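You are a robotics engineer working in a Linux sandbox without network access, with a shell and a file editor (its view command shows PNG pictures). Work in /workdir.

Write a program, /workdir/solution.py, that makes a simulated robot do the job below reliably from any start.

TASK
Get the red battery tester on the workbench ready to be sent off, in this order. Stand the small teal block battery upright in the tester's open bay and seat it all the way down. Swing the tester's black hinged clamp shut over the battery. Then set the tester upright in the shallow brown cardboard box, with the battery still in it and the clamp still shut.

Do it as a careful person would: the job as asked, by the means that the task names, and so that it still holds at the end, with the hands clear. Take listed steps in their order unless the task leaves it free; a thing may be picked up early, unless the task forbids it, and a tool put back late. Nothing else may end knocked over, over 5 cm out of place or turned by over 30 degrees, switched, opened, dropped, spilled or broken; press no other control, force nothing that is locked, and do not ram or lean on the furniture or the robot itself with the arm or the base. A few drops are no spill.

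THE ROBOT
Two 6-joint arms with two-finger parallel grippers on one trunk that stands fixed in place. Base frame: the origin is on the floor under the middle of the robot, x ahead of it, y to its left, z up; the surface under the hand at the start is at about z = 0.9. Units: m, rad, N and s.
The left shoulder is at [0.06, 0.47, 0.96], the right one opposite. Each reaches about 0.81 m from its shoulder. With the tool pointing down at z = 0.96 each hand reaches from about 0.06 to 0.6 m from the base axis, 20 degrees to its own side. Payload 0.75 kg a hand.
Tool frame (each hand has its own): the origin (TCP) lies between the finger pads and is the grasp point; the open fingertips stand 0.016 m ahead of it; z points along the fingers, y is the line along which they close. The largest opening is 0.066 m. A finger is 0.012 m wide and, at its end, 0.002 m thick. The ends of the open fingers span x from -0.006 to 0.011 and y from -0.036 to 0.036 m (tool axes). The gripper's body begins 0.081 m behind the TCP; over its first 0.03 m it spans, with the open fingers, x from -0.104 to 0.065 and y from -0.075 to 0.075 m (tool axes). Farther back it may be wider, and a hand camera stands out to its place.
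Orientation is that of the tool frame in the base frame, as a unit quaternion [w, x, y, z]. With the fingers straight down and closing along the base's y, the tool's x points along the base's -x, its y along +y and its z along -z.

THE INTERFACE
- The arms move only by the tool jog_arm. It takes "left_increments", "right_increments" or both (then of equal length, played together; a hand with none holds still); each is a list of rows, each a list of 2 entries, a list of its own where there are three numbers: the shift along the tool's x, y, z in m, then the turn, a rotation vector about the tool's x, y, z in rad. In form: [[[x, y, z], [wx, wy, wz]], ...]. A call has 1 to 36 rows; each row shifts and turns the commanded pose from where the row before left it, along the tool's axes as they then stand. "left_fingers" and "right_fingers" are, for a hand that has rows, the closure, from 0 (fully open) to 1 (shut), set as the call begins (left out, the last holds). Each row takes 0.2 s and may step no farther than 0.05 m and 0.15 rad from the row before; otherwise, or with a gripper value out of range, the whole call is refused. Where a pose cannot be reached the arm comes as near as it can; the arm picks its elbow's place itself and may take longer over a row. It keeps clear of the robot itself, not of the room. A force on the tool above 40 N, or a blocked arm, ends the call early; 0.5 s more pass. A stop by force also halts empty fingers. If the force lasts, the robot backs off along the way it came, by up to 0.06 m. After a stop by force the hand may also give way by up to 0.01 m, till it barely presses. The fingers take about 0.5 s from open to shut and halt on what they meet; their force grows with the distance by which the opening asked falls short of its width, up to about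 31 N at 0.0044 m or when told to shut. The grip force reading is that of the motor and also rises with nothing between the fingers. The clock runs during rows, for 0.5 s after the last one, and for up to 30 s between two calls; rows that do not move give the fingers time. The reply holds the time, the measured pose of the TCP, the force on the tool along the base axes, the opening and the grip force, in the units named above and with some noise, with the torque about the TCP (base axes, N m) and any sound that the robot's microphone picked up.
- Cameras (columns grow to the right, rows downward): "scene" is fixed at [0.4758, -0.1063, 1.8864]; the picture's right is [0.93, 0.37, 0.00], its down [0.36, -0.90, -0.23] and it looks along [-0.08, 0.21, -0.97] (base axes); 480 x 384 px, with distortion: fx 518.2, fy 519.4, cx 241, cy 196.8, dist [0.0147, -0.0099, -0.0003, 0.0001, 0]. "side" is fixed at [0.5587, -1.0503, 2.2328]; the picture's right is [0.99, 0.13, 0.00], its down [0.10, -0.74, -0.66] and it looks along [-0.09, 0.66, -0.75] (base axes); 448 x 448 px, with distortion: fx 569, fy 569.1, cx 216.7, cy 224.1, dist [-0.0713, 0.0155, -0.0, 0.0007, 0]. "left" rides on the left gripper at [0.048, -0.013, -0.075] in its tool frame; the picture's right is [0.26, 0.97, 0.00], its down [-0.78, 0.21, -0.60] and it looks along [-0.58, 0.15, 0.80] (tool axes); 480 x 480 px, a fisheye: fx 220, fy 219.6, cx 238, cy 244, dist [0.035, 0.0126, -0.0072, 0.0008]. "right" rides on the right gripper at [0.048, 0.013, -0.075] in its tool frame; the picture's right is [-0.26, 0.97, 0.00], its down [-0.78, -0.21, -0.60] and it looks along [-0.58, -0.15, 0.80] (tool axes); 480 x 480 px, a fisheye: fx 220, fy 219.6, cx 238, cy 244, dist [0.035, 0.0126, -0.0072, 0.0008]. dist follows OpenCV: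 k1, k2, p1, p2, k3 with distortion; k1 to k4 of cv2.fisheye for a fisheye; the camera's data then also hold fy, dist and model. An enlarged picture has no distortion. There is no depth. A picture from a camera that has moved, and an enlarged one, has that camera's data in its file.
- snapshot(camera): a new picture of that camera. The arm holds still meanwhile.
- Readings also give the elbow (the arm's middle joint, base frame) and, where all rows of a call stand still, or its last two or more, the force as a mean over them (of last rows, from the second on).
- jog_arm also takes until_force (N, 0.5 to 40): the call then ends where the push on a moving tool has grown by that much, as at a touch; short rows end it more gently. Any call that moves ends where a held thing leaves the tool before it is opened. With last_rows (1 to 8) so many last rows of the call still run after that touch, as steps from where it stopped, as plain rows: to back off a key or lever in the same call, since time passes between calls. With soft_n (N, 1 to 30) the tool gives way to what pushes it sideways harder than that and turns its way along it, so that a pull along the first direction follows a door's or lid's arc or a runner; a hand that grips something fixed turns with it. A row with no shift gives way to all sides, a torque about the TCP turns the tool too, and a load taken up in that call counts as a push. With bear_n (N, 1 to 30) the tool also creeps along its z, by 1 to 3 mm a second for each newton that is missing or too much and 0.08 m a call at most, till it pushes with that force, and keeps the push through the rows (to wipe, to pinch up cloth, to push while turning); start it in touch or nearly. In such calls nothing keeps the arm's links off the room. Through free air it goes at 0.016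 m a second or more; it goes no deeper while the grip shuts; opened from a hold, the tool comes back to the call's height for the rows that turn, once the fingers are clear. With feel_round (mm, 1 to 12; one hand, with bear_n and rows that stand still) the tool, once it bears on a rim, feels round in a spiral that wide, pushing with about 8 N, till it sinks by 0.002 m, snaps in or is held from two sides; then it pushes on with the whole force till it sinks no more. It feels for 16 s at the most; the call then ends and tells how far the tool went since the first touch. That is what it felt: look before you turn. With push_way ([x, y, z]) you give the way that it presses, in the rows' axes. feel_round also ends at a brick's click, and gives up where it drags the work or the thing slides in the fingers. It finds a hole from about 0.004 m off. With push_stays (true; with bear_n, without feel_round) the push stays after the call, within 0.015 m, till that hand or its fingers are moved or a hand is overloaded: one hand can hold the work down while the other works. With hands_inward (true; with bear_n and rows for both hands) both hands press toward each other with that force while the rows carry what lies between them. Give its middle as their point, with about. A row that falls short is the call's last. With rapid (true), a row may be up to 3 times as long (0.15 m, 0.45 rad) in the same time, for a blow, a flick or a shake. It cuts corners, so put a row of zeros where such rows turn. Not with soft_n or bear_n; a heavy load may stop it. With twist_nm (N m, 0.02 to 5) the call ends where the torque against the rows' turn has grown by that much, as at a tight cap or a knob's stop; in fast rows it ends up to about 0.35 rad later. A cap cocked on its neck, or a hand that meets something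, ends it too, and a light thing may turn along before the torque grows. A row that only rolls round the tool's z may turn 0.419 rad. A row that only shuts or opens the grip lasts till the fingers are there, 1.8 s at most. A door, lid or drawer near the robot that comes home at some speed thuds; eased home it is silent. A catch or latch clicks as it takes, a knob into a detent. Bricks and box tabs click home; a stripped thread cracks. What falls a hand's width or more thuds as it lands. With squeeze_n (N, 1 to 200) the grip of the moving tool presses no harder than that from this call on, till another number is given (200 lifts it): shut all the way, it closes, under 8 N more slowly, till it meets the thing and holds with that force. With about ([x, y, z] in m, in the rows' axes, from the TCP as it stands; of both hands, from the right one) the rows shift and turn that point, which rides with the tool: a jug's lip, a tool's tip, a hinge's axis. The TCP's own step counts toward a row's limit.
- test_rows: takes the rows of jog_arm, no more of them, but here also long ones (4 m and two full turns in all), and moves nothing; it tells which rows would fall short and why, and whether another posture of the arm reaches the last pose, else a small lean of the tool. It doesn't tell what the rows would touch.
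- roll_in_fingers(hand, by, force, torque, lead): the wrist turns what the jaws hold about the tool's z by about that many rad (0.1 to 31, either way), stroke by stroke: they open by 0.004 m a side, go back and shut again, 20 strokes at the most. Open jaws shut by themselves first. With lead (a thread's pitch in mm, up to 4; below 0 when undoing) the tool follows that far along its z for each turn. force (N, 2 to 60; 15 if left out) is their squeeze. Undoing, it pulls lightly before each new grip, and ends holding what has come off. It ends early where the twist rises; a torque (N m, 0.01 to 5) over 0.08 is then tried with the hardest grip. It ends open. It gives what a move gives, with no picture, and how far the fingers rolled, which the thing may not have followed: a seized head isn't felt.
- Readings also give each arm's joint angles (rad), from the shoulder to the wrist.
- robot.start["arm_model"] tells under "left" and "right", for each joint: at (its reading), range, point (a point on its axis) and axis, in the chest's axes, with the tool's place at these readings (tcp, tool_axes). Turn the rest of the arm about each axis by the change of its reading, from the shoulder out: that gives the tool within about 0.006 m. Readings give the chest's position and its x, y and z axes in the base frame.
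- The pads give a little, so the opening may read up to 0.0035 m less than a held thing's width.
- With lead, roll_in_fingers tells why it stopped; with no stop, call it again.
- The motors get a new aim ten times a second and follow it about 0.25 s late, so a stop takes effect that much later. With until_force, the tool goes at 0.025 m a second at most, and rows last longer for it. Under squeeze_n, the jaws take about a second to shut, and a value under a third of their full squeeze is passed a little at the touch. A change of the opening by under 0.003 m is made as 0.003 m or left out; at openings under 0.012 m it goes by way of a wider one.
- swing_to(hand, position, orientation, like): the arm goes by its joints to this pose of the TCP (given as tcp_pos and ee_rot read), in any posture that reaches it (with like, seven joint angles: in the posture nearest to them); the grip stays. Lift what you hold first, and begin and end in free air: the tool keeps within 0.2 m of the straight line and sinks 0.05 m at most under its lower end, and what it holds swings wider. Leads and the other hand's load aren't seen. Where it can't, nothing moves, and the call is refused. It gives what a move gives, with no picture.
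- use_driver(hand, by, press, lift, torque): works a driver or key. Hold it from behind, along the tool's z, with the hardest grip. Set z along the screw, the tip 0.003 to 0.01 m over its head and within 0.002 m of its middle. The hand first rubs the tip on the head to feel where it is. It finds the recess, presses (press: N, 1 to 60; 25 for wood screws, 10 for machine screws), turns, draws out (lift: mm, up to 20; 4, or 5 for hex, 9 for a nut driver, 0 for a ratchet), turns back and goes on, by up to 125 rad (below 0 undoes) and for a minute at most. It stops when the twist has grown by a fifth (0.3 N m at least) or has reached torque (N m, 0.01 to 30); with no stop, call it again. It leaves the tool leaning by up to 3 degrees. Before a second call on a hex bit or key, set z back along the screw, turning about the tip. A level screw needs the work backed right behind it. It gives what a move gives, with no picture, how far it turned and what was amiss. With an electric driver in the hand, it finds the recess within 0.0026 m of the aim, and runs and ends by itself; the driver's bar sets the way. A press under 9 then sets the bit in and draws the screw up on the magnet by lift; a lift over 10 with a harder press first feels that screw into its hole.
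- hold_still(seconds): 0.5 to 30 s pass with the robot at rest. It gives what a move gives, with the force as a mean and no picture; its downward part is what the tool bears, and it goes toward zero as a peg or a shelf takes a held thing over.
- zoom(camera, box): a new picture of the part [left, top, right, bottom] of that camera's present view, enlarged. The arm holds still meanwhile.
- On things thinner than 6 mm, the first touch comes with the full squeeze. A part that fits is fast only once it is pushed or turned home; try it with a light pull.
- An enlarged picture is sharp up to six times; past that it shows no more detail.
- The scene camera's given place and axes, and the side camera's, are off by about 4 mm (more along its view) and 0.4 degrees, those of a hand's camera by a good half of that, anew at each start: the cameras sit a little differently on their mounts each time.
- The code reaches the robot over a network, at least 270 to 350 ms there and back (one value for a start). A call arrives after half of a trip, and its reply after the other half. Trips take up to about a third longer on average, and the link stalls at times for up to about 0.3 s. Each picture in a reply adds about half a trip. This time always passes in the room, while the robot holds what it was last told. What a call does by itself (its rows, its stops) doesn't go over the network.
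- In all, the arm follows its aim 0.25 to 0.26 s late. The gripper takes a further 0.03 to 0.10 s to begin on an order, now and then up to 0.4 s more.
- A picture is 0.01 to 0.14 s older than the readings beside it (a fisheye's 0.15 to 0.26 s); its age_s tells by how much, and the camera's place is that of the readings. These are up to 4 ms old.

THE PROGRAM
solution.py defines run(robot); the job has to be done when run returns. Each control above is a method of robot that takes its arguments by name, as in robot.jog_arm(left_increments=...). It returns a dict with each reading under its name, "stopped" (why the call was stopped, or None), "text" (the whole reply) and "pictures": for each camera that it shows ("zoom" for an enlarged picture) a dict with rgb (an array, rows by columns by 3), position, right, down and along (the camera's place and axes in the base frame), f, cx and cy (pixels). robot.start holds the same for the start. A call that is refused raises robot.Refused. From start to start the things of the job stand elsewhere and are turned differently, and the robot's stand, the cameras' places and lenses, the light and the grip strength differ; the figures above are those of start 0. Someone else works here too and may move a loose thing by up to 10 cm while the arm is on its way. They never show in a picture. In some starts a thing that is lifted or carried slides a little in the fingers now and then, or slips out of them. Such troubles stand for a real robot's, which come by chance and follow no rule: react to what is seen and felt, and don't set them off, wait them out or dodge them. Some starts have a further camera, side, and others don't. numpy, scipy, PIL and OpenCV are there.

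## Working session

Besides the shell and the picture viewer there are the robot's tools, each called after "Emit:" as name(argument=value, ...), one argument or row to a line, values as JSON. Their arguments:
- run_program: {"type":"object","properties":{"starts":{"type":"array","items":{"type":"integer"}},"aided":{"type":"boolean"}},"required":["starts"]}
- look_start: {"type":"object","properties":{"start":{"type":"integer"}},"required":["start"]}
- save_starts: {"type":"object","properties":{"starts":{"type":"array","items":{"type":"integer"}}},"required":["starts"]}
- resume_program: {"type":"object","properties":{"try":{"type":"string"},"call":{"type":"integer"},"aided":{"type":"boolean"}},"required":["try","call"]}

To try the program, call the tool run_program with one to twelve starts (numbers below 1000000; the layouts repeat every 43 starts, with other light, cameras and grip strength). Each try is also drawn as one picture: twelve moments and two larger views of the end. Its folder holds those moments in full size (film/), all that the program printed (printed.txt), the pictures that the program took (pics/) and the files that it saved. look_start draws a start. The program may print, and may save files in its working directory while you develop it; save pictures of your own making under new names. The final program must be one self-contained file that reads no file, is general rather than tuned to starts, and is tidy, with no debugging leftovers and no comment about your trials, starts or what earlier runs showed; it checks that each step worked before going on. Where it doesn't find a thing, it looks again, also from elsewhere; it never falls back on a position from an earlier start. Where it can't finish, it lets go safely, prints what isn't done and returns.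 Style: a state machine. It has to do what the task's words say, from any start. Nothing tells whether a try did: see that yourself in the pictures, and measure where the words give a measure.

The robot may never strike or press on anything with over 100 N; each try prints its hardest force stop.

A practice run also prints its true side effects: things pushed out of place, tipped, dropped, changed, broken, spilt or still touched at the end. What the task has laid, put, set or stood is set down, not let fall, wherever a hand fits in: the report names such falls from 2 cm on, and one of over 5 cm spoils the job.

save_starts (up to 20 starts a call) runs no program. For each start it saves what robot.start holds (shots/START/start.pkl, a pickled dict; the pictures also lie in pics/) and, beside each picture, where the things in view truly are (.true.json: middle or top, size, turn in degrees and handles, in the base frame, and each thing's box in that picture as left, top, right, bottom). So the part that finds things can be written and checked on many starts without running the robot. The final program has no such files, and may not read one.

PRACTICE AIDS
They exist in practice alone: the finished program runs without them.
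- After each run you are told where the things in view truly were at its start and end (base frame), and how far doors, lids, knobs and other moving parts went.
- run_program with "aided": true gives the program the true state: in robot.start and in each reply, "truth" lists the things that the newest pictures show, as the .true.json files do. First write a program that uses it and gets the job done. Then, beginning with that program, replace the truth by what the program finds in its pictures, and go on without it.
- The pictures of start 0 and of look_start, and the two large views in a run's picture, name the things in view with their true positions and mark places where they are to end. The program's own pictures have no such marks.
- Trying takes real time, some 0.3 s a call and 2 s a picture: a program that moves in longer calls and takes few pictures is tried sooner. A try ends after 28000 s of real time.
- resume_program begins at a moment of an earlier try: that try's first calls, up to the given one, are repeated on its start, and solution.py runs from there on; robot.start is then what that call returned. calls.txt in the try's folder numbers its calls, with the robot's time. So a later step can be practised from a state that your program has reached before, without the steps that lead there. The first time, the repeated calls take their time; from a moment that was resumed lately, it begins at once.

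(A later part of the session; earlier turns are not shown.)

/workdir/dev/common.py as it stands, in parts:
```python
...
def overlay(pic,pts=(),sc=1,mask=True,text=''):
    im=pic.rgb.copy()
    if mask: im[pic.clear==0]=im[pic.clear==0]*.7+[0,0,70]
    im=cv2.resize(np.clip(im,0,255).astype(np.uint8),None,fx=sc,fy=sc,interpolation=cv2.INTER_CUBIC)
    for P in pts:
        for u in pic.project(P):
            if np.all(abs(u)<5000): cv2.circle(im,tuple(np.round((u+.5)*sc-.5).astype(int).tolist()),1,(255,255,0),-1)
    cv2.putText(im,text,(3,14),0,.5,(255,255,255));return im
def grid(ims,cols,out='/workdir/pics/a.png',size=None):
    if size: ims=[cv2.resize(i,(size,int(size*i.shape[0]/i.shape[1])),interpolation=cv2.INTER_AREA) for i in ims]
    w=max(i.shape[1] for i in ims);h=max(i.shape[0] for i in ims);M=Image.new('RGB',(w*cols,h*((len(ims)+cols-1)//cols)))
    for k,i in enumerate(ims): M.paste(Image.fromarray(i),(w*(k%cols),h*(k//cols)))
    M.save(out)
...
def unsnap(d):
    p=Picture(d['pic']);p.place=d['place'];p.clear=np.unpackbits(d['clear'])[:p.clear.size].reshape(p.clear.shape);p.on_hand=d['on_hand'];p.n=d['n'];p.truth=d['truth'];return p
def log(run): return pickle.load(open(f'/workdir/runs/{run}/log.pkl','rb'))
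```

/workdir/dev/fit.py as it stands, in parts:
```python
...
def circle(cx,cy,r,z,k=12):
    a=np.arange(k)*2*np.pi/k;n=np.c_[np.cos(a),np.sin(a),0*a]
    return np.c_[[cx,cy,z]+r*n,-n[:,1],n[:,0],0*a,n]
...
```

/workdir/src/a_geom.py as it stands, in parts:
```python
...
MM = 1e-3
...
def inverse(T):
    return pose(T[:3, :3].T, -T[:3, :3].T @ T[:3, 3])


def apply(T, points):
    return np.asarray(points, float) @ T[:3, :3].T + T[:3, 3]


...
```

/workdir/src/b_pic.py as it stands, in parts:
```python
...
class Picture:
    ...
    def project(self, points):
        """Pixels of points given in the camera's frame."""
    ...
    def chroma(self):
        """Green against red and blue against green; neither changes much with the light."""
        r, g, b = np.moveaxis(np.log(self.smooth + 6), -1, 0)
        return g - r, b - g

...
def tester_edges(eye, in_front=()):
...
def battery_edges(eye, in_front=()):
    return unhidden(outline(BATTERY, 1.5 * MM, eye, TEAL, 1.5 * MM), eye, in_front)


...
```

```bash
cd /workdir && cat runs/012_start3/dbg.txt | cut -c1-190 | head -190
```

```text
== CLEAR_RIGHT_ARM TNone BNone cl115 loadedFalse skew[0.0 0.0 0.0] off[0 0 0]
== SURVEY TNone BNone cl115 loadedFalse skew[0.0 0.0 0.0] off[0 0 0]
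   .1 t2 n6 p[305 191 279] e[1 -1 -1] q[21 7] op66/0 t[526 191 39]-84/0 a[390 203 24]133/0 cl115  
   search_tester #2 0.97 360 (525,191,-0.3 y-85 l0.1)
   search_tester #3 0.98 370 (527,189,-1.2 y-84 l0.2)
   search_tester #4 0.98 368 (528,168,1.5 y-87 l2.3)
   .5 t7 n9 p[496 199 208] e[-0 -1 -3] q[-6 2] op66/0 t[526 191 39]-84/0 a[390 203 24]133/0 cl115  
   fit_tester #6 0.93 348 (529,184,2.1 y-87 l0.9)
   fit_tester #8 0.92 344 (525,191,-0.4 y-85 l0.0)
   clamp_angle 110 0.68
   search_box (498,-50,0.0 y0 l0.0) 0.54
   .9 t13 n9 p[363 113 310] e[2 0 1] q[31 -1] op66/0 t[526 191 39]-84/0 a[390 203 24]133/0 cl115  
   search_box (500,-50,0.0 y0 l0.0) 0.54
   .11 t17 n9 p[381 206 156] e[-3 1 -0] q[-12 -5] op66/0 t[526 191 39]-84/0 a[390 203 24]133/0 cl115  
   search_battery #12 1.00 102 (388,201,-4.6 y133 l0.7)
   marked_way_round (388,201,-4.6 y133 l0.7) 0.61
   find_obstacles [640 -274 94 8 54] [685 333 28 17 54] [608 456 70 106 54] [542 588 224 14 54] [792 590 26 12 54] [614 -274 8 68 126] [670 328 14 11 78] [598 442 96 56 126] [460 588 142 14 
== DECIDE T(525,191,0.0 y-85 l0.0) B(388,201,0.0 y133 l0.0) cl110 loadedFalse skew[-0.3 0.8 2.2] off[-1 6 -1]
== TAKE_BATTERY T(525,191,0.0 y-85 l0.0) B(388,201,0.0 y133 l0.0) cl110 loadedFalse skew[-0.3 0.8 2.2] off[-1 6 -1]
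 choose h90t20
 take battery h90t20
   .14 t24 n16 p[404 213 88] e[2 -1 -1] q[-7 6] op50/0 t[526 191 39]-84/0 a[390 203 24]133/0 cl115  
   fit_battery #15 1.00 102 (388,204,-2.8 y133 l1.9)
   .16 t26 n5 p[395 212 62] e[-0 0 -1] q[17 -12] op50/0 t[526 191 39]-84/0 a[390 203 24]133/0 cl115  
   fit_battery #17 1.00 102 (388,206,0.7 y133 l2.0)
   .18 t28 n5 p[390 209 43] e[0 1 1] q[-9 -7] op50/0 t[526 191 39]-84/0 a[390 203 24]133/0 cl115  
   .19 t30 n4 p[389 208 41] e[-0 0 -1] q[-6 -6] op25/34 t[526 191 39]-84/0 a[389 203 24]133/0 cl115  
   fit_battery #20 0.90 52 (386,207,-0.1 y133 l1.6)
   tip in load [-1.6 -0.4 25.4] turn [-0 1 -0]
   .21 t32 n5 p[389 208 60] e[-0 0 -1] q[34 7] op25/33 t[526 191 39]-84/0 a[389 204 43]133/0 cl115  
   fit_battery #22 0.98 57 (386,207,18.7 y133 l1.4)
   tip in load [-1.6 -0.1 25.3] turn [-0 2 0]
== SEAT_BATTERY T(525,191,0.0 y-85 l0.0) B(387,206,0.0 y133 l0.0) cl110 loadedFalse skew[-0.3 0.8 2.2] off[-1 6 1]
   .23 t35 n6 p[389 208 129] e[0 0 1] q[33 6] op25/33 t[526 191 39]-84/0 a[389 204 112]133/0 cl115  
   .24 t41 n25 p[521 158 131] e[0 -1 3] q[1 -9] op25/33 t[526 191 39]-84/0 a[525 155 112]-84/0 cl115  
   .25 t43 n4 p[520 158 105] e[-1 -0 -5] q[41 -19] op25/33 t[526 191 39]-84/0 a[524 156 85]-84/0 cl115  
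   fit_battery #26 1.00 58 (522,156,63.1 y-85 l1.2)
   tip in load [-1.7 -0.2 25.4] turn [-1 1 -0]
   fit_tester #26 1.00 174 (524,191,2.3 y-85 l0.4)
   foot in bay (1,-30,30.5 y0 l1.2)
   .27 t45 n5 p[549 163 100] e[0 0 3] q[3 -8] op25/33 t[526 191 39]-84/0 a[554 160 83]-84/1 cl115  
   fit_battery #28 0.86 50 (552,161,59.1 y-85 l0.0)
   tip in load [-1.8 -0.2 25.4] turn [-1 1 -0]
   fit_tester #28 0.98 256 (524,193,-0.0 y-85 l0.3)
   foot in bay (0,0,29.3 y-0 l0.3)
   .29 t47 n2 p[549 163 86] e[1 1 -4] q[3 -13] op25/33 t[526 191 39]-84/0 a[554 161 68]-84/1 cl115  
   .30 t48 n1 p[548 162 91] e[-1 -1 1] q[9 -3] op25/33 t[526 191 39]-84/0 a[553 159 74]-84/1 cl115  
   .31 t49 n1 p[548 162 90] e[-1 -1 1] q[22 -27] op25/33 t[526 191 39]-84/0 a[553 159 73]-84/1 cl115  
   fit_battery #32 0.97 56 (551,159,49.2 y-85 l0.7)
   tip in load [-1.9 0.1 25.3] turn [-1 1 -1]
   fit_tester #32 1.00 253 (524,192,-0.2 y-85 l0.2)
   foot in bay (1,-1,19.5 y-1 l0.9)
   .33 t50 n1 p[549 162 91] e[-0 0 1] q[-2 2] op25/32 t[526 191 39]-84/0 a[554 160 73]-83/1 cl115  
   fit_battery #34 0.95 55 (552,160,49.3 y-85 l0.7)
   tip in load [-1.8 0.3 25.2] turn [-0 0 -1]
   fit_tester #34 0.99 253 (524,192,-0.1 y-85 l0.2)
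   foot in bay (0,0,19.3 y-0 l0.5)
 lower (549,162,71.3 y-174 l159.5)
   .35 t53 n5 p[550 163 71] e[0 0 0] q[-2 -14] op25/33 t[526 191 39]-84/0 a[554 160 54]-83/1 cl115  
   .36 t54 n2 p[550 162 71] e[1 0 4] q[-4 -22] op25/33 t[526 191 39]-84/0 a[555 160 54]-83/1 cl115  
   .37 t56 n4 p[550 163 67] e[1 0 0] q[1 -18] op34/0 t[526 191 39]-84/0 a[555 160 54]-83/0 cl115  
   .38 t58 n8 p[533 161 118] e[1 0 -6] q[44 2] op34/0 t[526 191 39]-84/0 a[555 160 54]-83/0 cl115  
== INSPECT T(524,192,0.0 y-85 l0.0) BNone cl110 loadedTrue skew[-0.1 0.8 2.2] off[-1 6 -1]
   .39 t60 n7 p[492 204 215] e[-1 1 3] q[38 -1] op66/0 t[526 191 39]-84/0 a[555 160 54]-83/0 cl115  
   fit_tester #40 0.96 302 (526,192,0.6 y-84 l0.3)
   clamp_angle 110 0.63
   fit_battery #40 0.86 55 (554,161,31.2 y-84 l0.9)
== DECIDE T(525,192,0.0 y-84 l0.0) BNone cl110 loadedTrue skew[-0.3 1.0 2.2] off[-1 6 -2]
== SHUT_CLAMP T(525,192,0.0 y-84 l0.0) BNone cl110 loadedTrue skew[-0.3 1.0 2.2] off[-1 6 -2]
 choose h-0t60
   .41 t66 n14 p[588 209 162] e[-1 -0 2] q[-8 13] op66/0 t[526 191 39]-84/0 a[555 160 54]-83/0 cl115  
   fit_tester #42 0.91 169 (530,194,-3.2 y-82 l1.7)
   .43 t68 n7 p[595 174 134] e[1 0 -1] q[1 -20] op66/0 t[526 191 39]-84/0 a[555 160 54]-83/0 cl115  
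   .44 t71 n8 p[563 169 132] e[1 0 -7] q[47 -19] op66/0 t[526 191 39]-84/0 a[555 160 54]-83/0 cl102  
   .45 t73 n7 p[536 166 139] e[-1 1 2] q[36 -7] op66/0 t[526 191 39]-84/0 a[555 160 54]-83/0 cl61  
   .46 t75 n6 p[517 163 124] e[0 0 1] q[36 -7] op66/0 t[526 191 39]-84/0 a[555 160 54]-83/0 cl1  
   .47 t77 n4 p[510 205 162] e[-1 -1 -1] q[38 1] op66/0 t[526 191 39]-84/0 a[555 160 54]-83/0 cl1  
== INSPECT T(525,196,0.0 y-82 l0.0) BNone cl0 loadedTrue skew[-0.2 2.7 2.2] off[-1 6 0]
   .48 t80 n10 p[521 235 217] e[0 0 6] q[-7 9] op66/0 t[526 191 39]-84/0 a[555 160 54]-83/0 cl1  
   fit_tester #49 0.78 215 (528,190,-7.0 y-84 l8.4)
   clamp_angle 56 0.12
!!! the clamp is not seen well
== LET_GO T(503,212,0.0 y-84 l0.0) BNone cl0 loadedTrue skew[1.7 10.9 2.2] off[-1 6 10]
== SURVEY T(503,212,0.0 y-84 l0.0) BNone cl0 loadedTrue skew[1.7 10.9 2.2] off[-1 6 10]
   .50 t84 n11 p[365 261 281] e[-1 0 1] q[26 -9] op66/0 t[526 191 39]-84/0 a[555 160 54]-83/0 cl1  
   search_tester #51 0.76 284 (526,191,0.1 y-84 l0.2)
   search_tester #52 0.13 49 (568,248,-0.4 y-15 l0.1)
   search_tester #53 0.82 308 (494,223,-16.3 y-86 l6.2)
   .54 t90 n15 p[512 267 209] e[1 0 -2] q[-7 12] op66/0 t[526 191 39]-84/0 a[555 160 54]-83/0 cl1  
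   fit_tester #55 0.38 119 (500,226,4.8 y-85 l9.5)
   search_tester #55 0.90 280 (501,215,5.2 y-84 l9.0)
   fit_tester #57 0.88 276 (525,191,-0.4 y-84 l0.3)
   clamp_angle 0 0.36
   search_box (500,-48,0.0 y0 l0.0) 0.44
   .58 t96 n10 p[361 116 312] e[-1 1 3] q[6 5] op66/0 t[526 191 39]-84/0 a[555 160 54]-83/0 cl1  
   search_box (500,-48,0.0 y0 l0.0) 0.46
   find_obstacles [640 -270 94 12 54] [794 -272 10 12 54] [686 328 26 14 54] [530 458 72 35 54] [666 408 57 30 54] [456 594 138 8 54] [662 -272 64 10 126] [794 -272 10 12 126] [649 399 40 23
== DECIDE T(526,191,0.0 y-84 l0.0) BNone cl0 loadedTrue skew[0.0 1.8 1.8] off[-1 0 -1]
== TAKE_TESTER T(526,191,0.0 y-84 l0.0) BNone cl0 loadedTrue skew[0.0 1.8 1.8] off[-1 0 -1]
 choose h90t20
 take tester h90t20
   .60 t104 n14 p[530 156 98] e[-0 -1 -1] q[-3 -13] op56/0 t[526 191 39]-84/0 a[555 160 54]-83/0 cl1  
   fit_tester #61 0.98 265 (524,187,0.7 y-85 l1.0)
   .62 t106 n5 p[537 153 71] e[-0 -1 -1] q[-1 -4] op56/0 t[526 191 39]-84/0 a[555 160 54]-83/0 cl1  
   fit_tester #63 0.90 219 (525,187,0.0 y-85 l0.1)
   .64 t109 n5 p[544 152 51] e[-0 -2 -0] q[2 -22] op56/0 t[526 191 39]-84/0 a[555 160 54]-83/0 cl1  
   .65 t110 n1 p[545 154 48] e[-0 -0 -3] q[27 -15] op56/0 t[526 191 39]-84/0 a[555 160 54]-83/0 cl1  
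   .66 t111 n1 p[544 156 51] e[-1 2 -1] q[38 3] op56/0 t[526 191 39]-84/0 a[555 161 54]-83/0 cl1  
   .67 t112 n1 p[546 153 52] e[1 -1 1] q[31 3] op56/0 t[526 191 39]-84/0 a[555 161 54]-83/0 cl1  
   .68 t114 n4 p[547 154 55] e[2 -0 3] q[31 -5] op40/33 t[526 188 40]-85/0 a[555 157 54]-84/0 cl1  
   fit_tester #69 0.96 175 (525,184,0.3 y-86 l0.1)
   tip in load [32.1 22.4 38.5] turn [-0 0 -1]
   .70 t116 n5 p[545 154 70] e[-2 1 -5] q[38 9] op40/33 t[524 189 55]-84/1 a[553 157 69]-83/1 cl1  
   .71 t117 n1 p[547 154 76] e[0 0 1] q[39 2] op40/33 t[526 189 60]-85/0 a[555 157 75]-84/0 cl1  
   fit_tester #72 0.96 171 (525,185,21.7 y-86 l0.1)
   tip in load [32.2 22.5 38.4] turn [-0 0 -1]
== BOX_TESTER T(525,187,0.0 y-85 l0.0) BNone cl0 loadedTrue skew[-0.1 0.7 1.8] off[-1 0 -1]
 put (393,-1,4.0 y180 l0.0)
   .73 t120 n6 p[548 153 143] e[1 -1 2] q[4 -3] op40/33 t[527 188 125]-85/3 a[555 157 141]-84/3 cl1  
   .74 t124 n17 p[361 -19 140] e[0 1 -2] q[1 6] op40/33 t[397 6 122]-179/2 a[364 -21 137]-178/2 cl1  
   .75 t126 n6 p[363 -20 68] e[2 0 -10] q[47 -11] op40/33 t[399 4 50]-180/2 a[365 -22 66]-179/2 cl1  
   .76 t128 n2 p[361 -20 78] e[1 0 -0] q[54 -10] op40/33 t[397 4 60]-180/3 a[364 -22 76]-179/3 cl1  
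   fit_tester #77 0.98 172 (393,-3,21.9 y-180 l3.1)
   tip in load [31.7 22.4 39.3] turn [3 0 -0]
   .78 t130 n3 p[360 -21 78] e[-1 0 9] q[-0 13] op40/33 t[396 3 61]-179/1 a[363 -23 76]-178/1 cl1  
   .79 t131 n3 p[360 -21 71] e[-1 -0 1] q[-1 9] op40/33 t[397 3 54]-180/2 a[363 -23 69]-179/2 cl1  
 lower (361,-21,59.4 y91 l162.5)
   .80 t132 n3 p[362 -22 61] e[1 -1 2] q[-2 -8] op40/34 t[398 2 44]-180/1 a[364 -24 59]-179/1 cl1  
   .81 t134 n2 p[362 -22 60] e[0 -1 3] q[-7 -8] op40/33 t[398 2 43]-180/0 a[364 -24 58]-179/0 cl1  
   .82 t135 n2 p[361 -21 60] e[-0 0 4] q[-10 -14] op40/32 t[397 3 43]-180/0 a[363 -22 58]-179/0 cl1  
   .83 t137 n4 p[361 -21 60] e[-1 -0 4] q[-11 -14] op56/0 t[397 3 43]-180/0 a[363 -22 58]-179/0 cl1  
   .84 t140 n8 p[362 -5 107] e[1 1 -10] q[37 12] op56/0 t[397 3 43]-180/0 a[363 -22 58]-179/0 cl1  
== INSPECT T(393,-1,4.0 y180 l0.0) BNone cl0 loadedTrue skew[-0.1 0.7 1.8] off[-1 0 -1]
   .85 t142 n7 p[349 30 218] e[-1 1 2] q[31 14] op66/0 t[397 3 43]-180/0 a[363 -22 58]-179/0 cl1  
   fit_tester #86 0.72 186 (399,-9,-2.7 y-179 l5.1)
   search_tester #86 0.76 196 (400,-10,-4.1 y-179 l5.5)
   clamp_angle 50 0.27
!!! the clamp is not seen well
== LET_GO T(380,-2,4.0 y-179 l0.0) BNone cl0 loadedTrue skew[-3.3 5.2 1.8] off[-1 1 12]
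== SURVEY T(380,-2,4.0 y-179 l0.0) BNone cl0 loadedTrue skew[-3.3 5.2 1.8] off[-1 1 12]
   .87 t146 n8 p[243 151 285] e[-1 2 5] q[20 -4] op66/0 t[397 3 43]-180/0 a[363 -22 58]-179/0 cl1  
   search_tester #88 0.80 261 (398,3,-0.0 y-180 l0.1)
   search_tester #89 0.21 64 (399,63,-0.2 y117 l0.1)
   search_tester #90 0.82 155 (370,-2,-5.4 y179 l3.0)
   .91 t151 n8 p[329 29 213] e[3 1 -2] q[-10 12] op66/0 t[397 3 43]-180/0 a[363 -22 58]-179/0 cl1  
   fit_tester #92 0.48 122 (372,-1,3.0 y-180 l3.3)
   search_tester #92 0.70 179 (386,-1,-0.1 y-179 l3.2)
   fit_tester #94 0.70 178 (397,3,3.8 y-180 l0.1)
   search_tester #94 0.70 179 (397,3,3.9 y-180 l0.1)
   clamp_angle 38 0.06
!!! the clamp is not seen well
== LET_GO T(397,4,4.0 y-180 l0.0) BNone cl0 loadedTrue skew[-5.8 3.4 1.3] off[16 16 15]
== SURVEY T(397,4,4.0 y-180 l0.0) BNone cl0 loadedTrue skew[-5.8 3.4 1.3] off[16 16 15]
   .95 t156 n9 p[303 191 282] e[-1 -1 2] q[18 -3] op66/0 t[397 3 43]-180/0 a[363 -22 58]-179/0 cl1  
   search_tester #96 0.80 260 (398,3,0.0 y-180 l0.1)
   search_tester #97 0.25 86 (296,-5,0.1 y119 l0.1)
   search_tester #98 0.26 94 (298,31,3.4 y89 l5.2)
   .99 t161 n9 p[355 34 212] e[1 2 -3] q[-13 16] op66/0 t[397 3 43]-180/0 a[363 -22 58]-179/0 cl1  
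   fit_tester #100 0.64 161 (397,6,6.5 y179 l2.1)
   search_tester #100 0.74 186 (394,6,9.2 y179 l2.6)
   fit_tester #102 0.68 173 (400,4,1.3 y-180 l3.1)
   search_tester #102 0.77 195 (397,3,4.0 y-180 l0.2)
   clamp_angle 10 0.19
!!! the clamp is not seen well
== LET_GO T(397,4,4.0 y-180 l0.0) BNone cl0 loadedTrue skew[-3.2 2.7 2.2] off[11 9 9]
== SURVEY T(397,4,4.0 y-180 l0.0) BNone cl0 loadedTrue skew[-3.2 2.7 2.2] off[11 9 9]
   .103 t167 n11 p[365 261 281] e[-0 0 1] q[16 3] op66/0 t[397 3 43]-180/0 a[363 -22 58]-179/0 cl1  
   search_tester #104 0.80 262 (398,3,0.0 y-180 l0.1)
   search_tester #105 0.84 316 (402,-1,-0.6 y-180 l0.2)
   search_tester #106 0.85 322 (390,-2,19.8 y179 l4.1)
   .107 t173 n11 p[346 28 213] e[-1 -1 -3] q[-11 14] op66/0 t[397 3 43]-180/0 a[363 -22 58]-179/0 cl1  
   fit_tester #108 0.51 131 (398,3,2.2 y-179 l8.9)
   search_tester #108 0.71 180 (399,3,3.1 y-180 l0.6)
   fit_tester #110 0.72 182 (398,4,3.5 y-180 l0.2)
   search_tester #110 0.73 184 (398,4,3.9 y-180 l0.1)
   clamp_angle 24 0.19
!!! the clamp is not seen well
== LET_GO T(398,4,4.0 y-180 l0.0) BNone cl0 loadedTrue skew[-3.7 2.9 2.1] off[12 10 10]
== SURVEY T(398,4,4.0 y-180 l0.0) BNone cl0 loadedTrue skew[-3.7 2.9 2.1] off[12 10 10]
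   .111 t178 n8 p[243 149 281] e[-1 -0 1] q[19 -1] op66/0 t[397 3 43]-180/0 a[363 -22 58]-179/0 cl1  
   search_tester #112 0.80 261 (398,3,0.0 y-180 l0.2)
   search_tester #113 0.31 115 (401,-2,-0.2 y-178 l0.1)
   search_tester #114 0.72 143 (349,29,46.9 y-179 l3.8)
   .115 t183 n8 p[356 34 213] e[2 2 -2] q[-16 22] op66/0 t[397 3 43]-180/0 a[363 -22 58]-179/0 cl1  
   fit_tester #116 0.72 189 (399,2,4.0 y-180 l0.8)
   search_tester #116 0.73 191 (399,2,3.7 y-180 l0.8)
   fit_tester #118 0.75 197 (397,3,3.8 y-180 l0.0)
   clamp_angle 40 0.15
!!! the clamp is not seen well
== LET_GO T(397,3,4.0 y-180 l0.0) BNone cl0 loadedTrue skew[-4.4 3.2 2.0] off[14 12 11]
```

View /workdir/runs/012_start3/film.png

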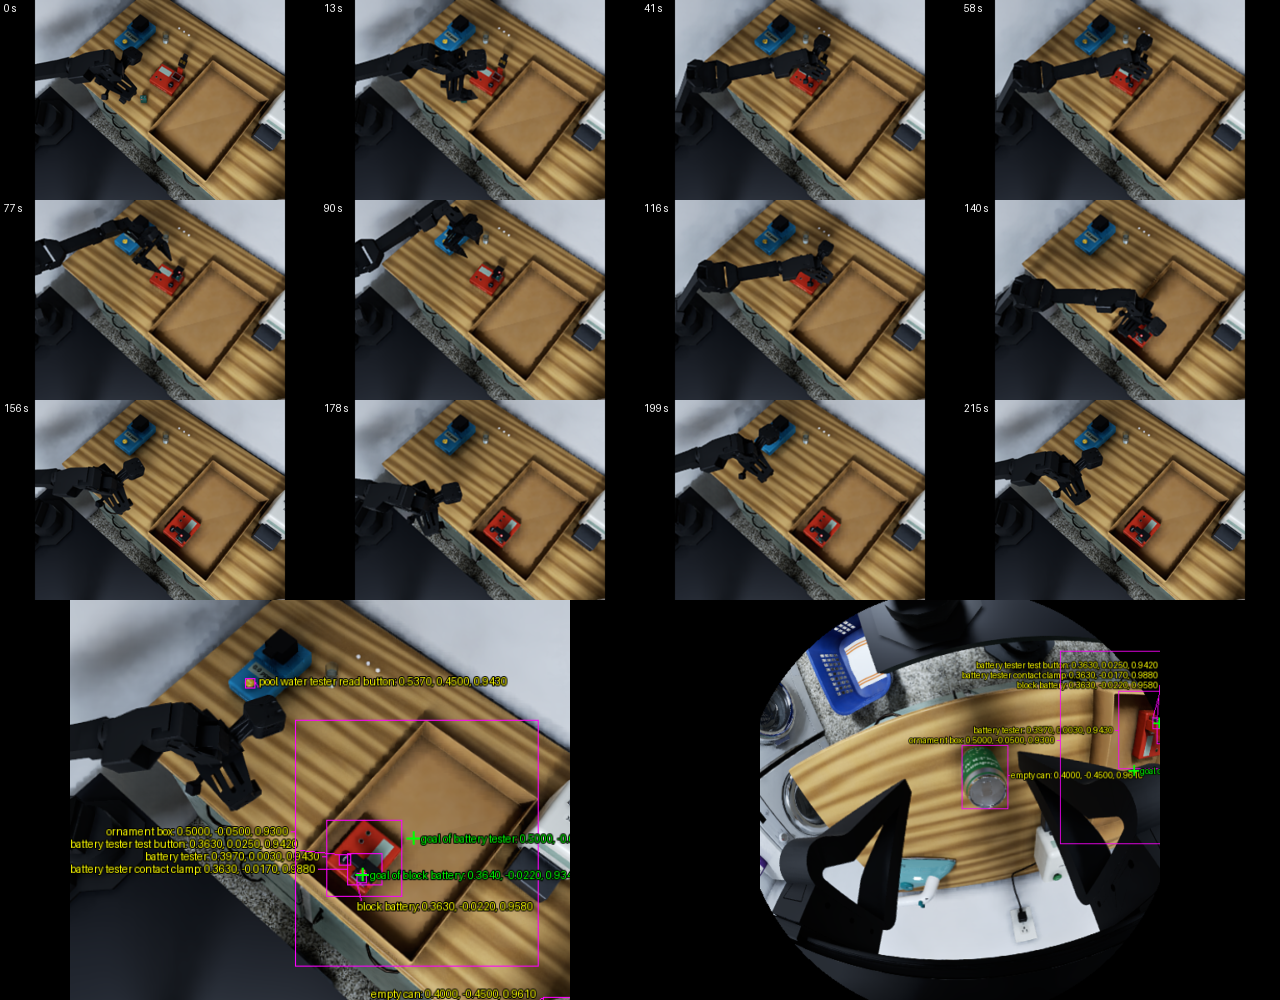

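```bash
cd /workdir/dev && cat > v10.py <<'E'
from common import *
L=log(sys.argv[1]);want=list(map(int,sys.argv[2:]));ims=[]
for name,l in L:
    if name in('fit_tester','fit_battery') and l['p']['n'] in want:
        p=unsnap(l['p']);seen=l['seen'];sc=1
        eye=inverse(seen)[:3,3]
        a=l['args'];inf=a[1] if len(a)>1 else ()
        e=tester_edges(eye,inf) if name=='fit_tester' else battery_edges(eye,inf)
        im=overlay(p,[apply(seen,e[:,:3])],sc,text=f"{p.n} {l['share']:.2f}")
        ims.append(im)
grid(ims,3,size=430)
E
python3 v10.py 012_start3 42 49 55 86 100 108
```

```text
(no output)
```

View /workdir/pics/a.png

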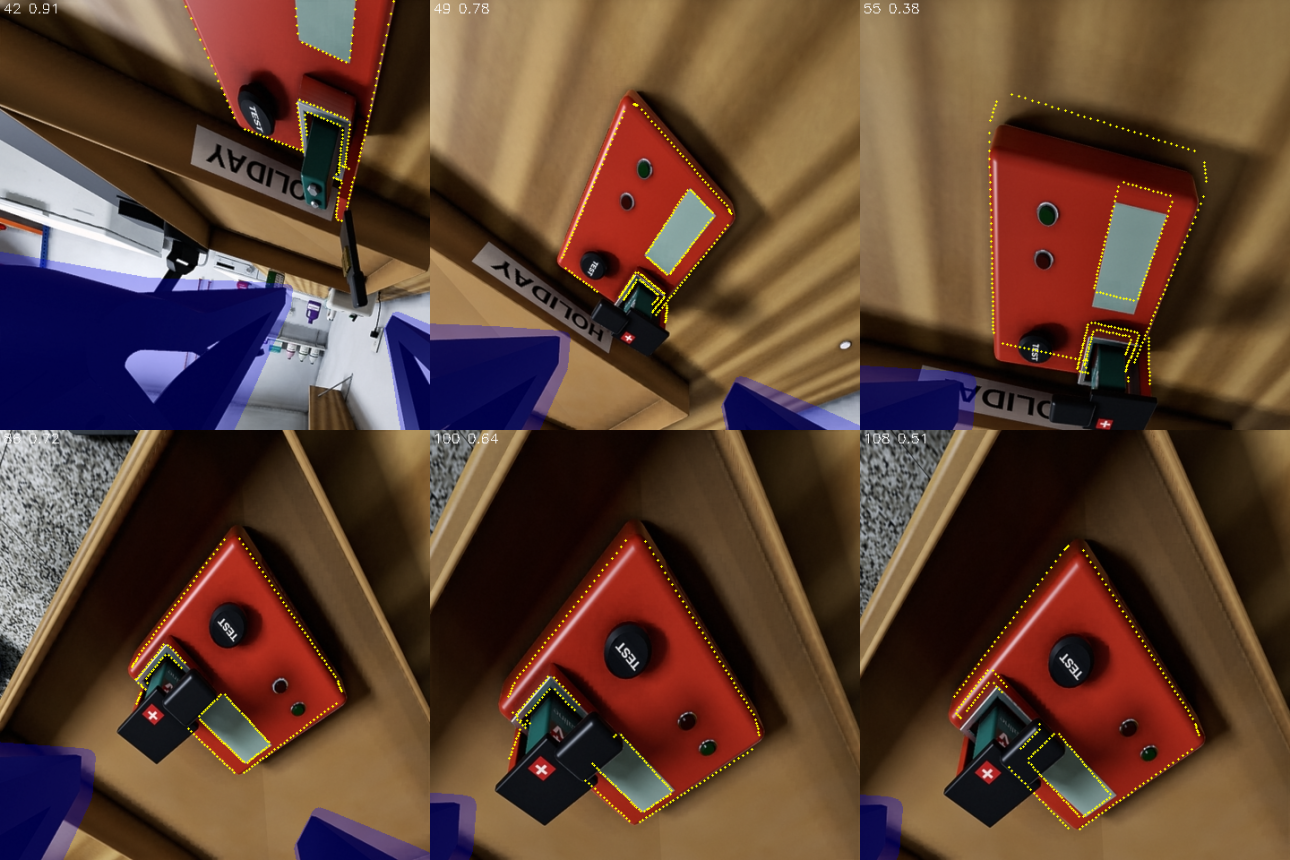

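```bash
cd /workdir/dev && cat > v11.py <<'E'
from common import *
L=log(sys.argv[1]);want=list(map(int,sys.argv[2:]));ims=[];done=set()
def g(a,lo,hi):return np.repeat(np.clip((a-lo)/(hi-lo)*255,0,255).astype(np.uint8)[...,None],3,2)
for name,l in L:
    if name in('fit_tester','fit_battery') and l['p']['n'] in want and l['p']['n'] not in done:
        p=unsnap(l['p']);done.add(p.n);r,gg,b=np.moveaxis(p.smooth,-1,0);gr,bg=p.chroma()
        ims+=[(255*(p.rgb/255)**.5).astype(np.uint8),g(r-1.5*gg,-30,60),g(-gr,-.3,1.5),g(bg,-1,.5)]
        print(p.rgb.shape,p.focus)
grid(ims,4,size=360)
E
python3 v11.py 012_start3 49 100 61
```

```text
(480, 480, 3) [292.4 292.4]
(480, 480, 3) [194.2 194.2]
(480, 480, 3) [433.3 433.3]
```

View /workdir/pics/a.png

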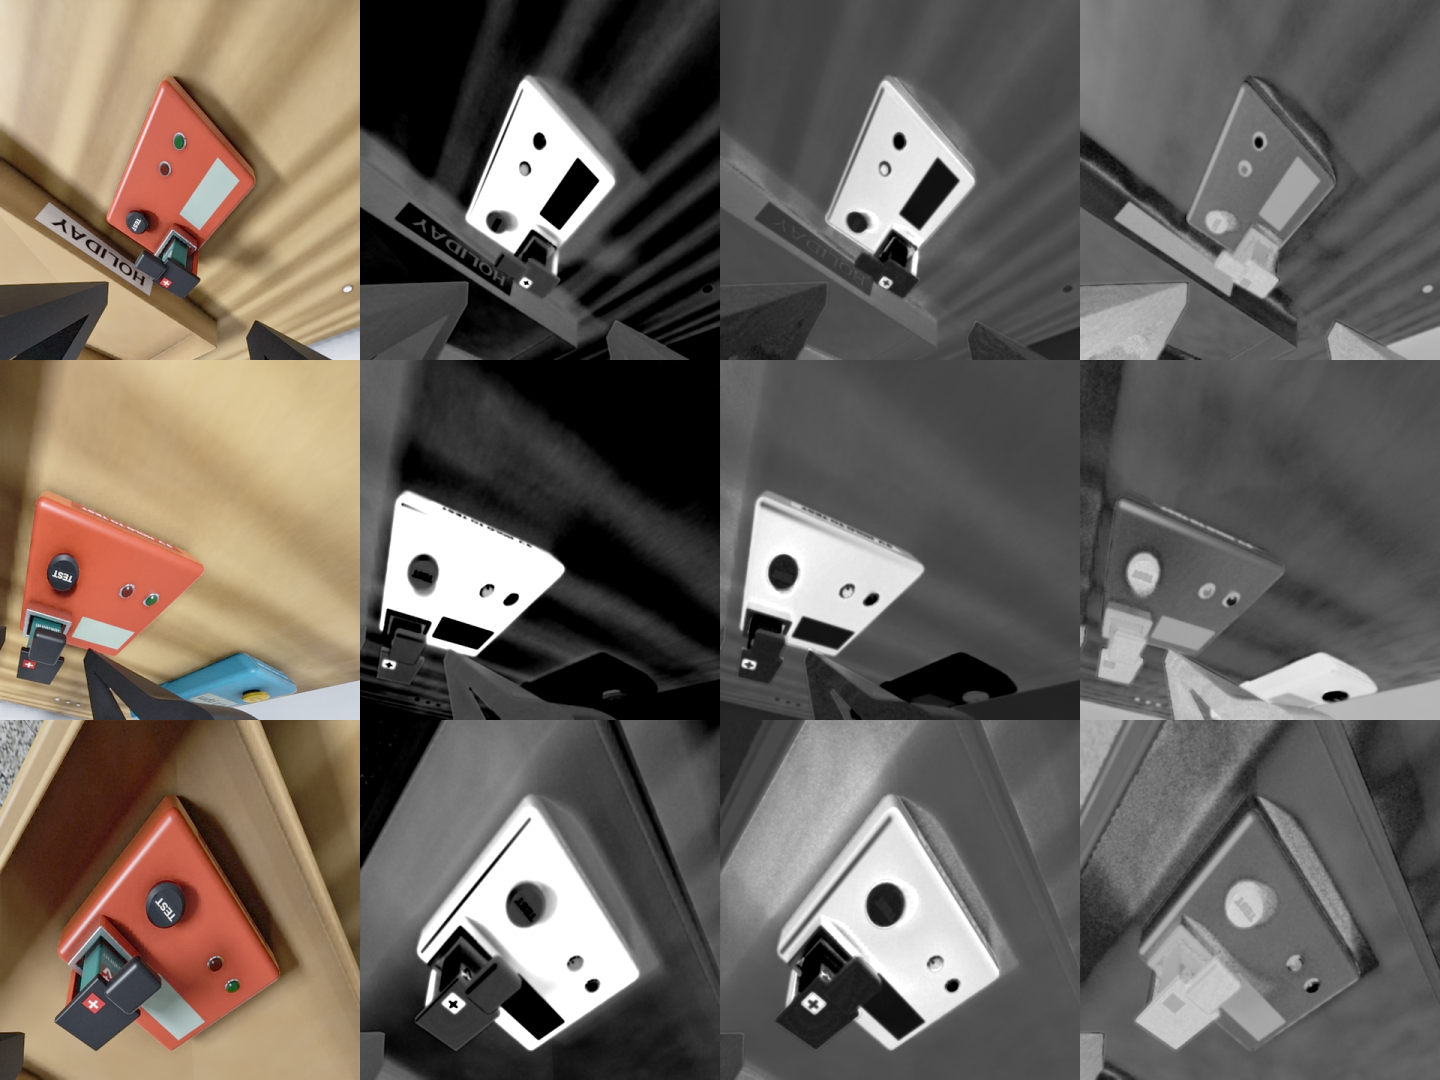

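```bash
cd /workdir/dev && cat > v12.py <<'E'
from common import *
L=log('012_start3');ims=[];done=set()
for n,z in((8,31),(40,31),(61,31),(8,42),(40,42),(61,42)):
    l=next(l for name,l in L if name=='fit_tester' and l['p']['n']==n)
    p=unsnap(l['p']);x,y=np.meshgrid(np.arange(-65,65,.3),np.arange(5,-55,-.3))
    u=p.project(apply(l['seen'],np.stack([x,y,0*x+z],-1)*MM)).astype(np.float32)
    im=cv2.remap(p.rgb,u[...,0],u[...,1],cv2.INTER_CUBIC).clip(0,255).astype(np.uint8).copy()
    for X in range(-60,61,10):
        for Y in range(-50,1,10): cv2.circle(im,(int((X+65)/.3),int((5-Y)/.3)),1,(0,255,255),-1)
    ims.append(im)
    if z==31:
        gr=np.log(im[...,1]+6.)-np.log(im[...,0]+6.)
        m=cv2.morphologyEx((gr>-.7).astype(np.uint8),cv2.MORPH_OPEN,np.ones((2,2)))
        for c in cv2.findContours(m,cv2.RETR_EXTERNAL,cv2.CHAIN_APPROX_NONE)[0]:
            if 60<len(c)<400:
                e=cv2.fitEllipse(cv2.convexHull(c));print(n,round(e[0][0]*.3-65,1),round(5-e[0][1]*.3,1),np.round(np.array(e[1])*.15,1))
grid(ims,3)
E
python3 v12.py
```

```text
8 18.9 -53.5 [1.9 5.9]
8 -13.2 -53.9 [1.3 6.8]
8 -18.3 -23.6 [4.3 5.1]
8 -40.2 -23.0 [5.  5.2]
8 36.4 -19.6 [10.9 11.5]
40 18.8 -53.7 [0.9 6.5]
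40 -13.6 -54.0 [1.3 6.6]
40 -18.5 -23.9 [3.9 4.9]
40 -40.1 -23.2 [4.9 5.1]
40 36.2 -19.3 [10.9 11.9]
61 -5.6 -52.6 [0.7 6.1]
61 49.9 -47.8 [ 0.7 11.4]
61 -17.4 -22.6 [5.1 5.3]
61 -39.4 -22.6 [5.3 5.4]
61 33.5 -18.8 [10.9 12. ]
```

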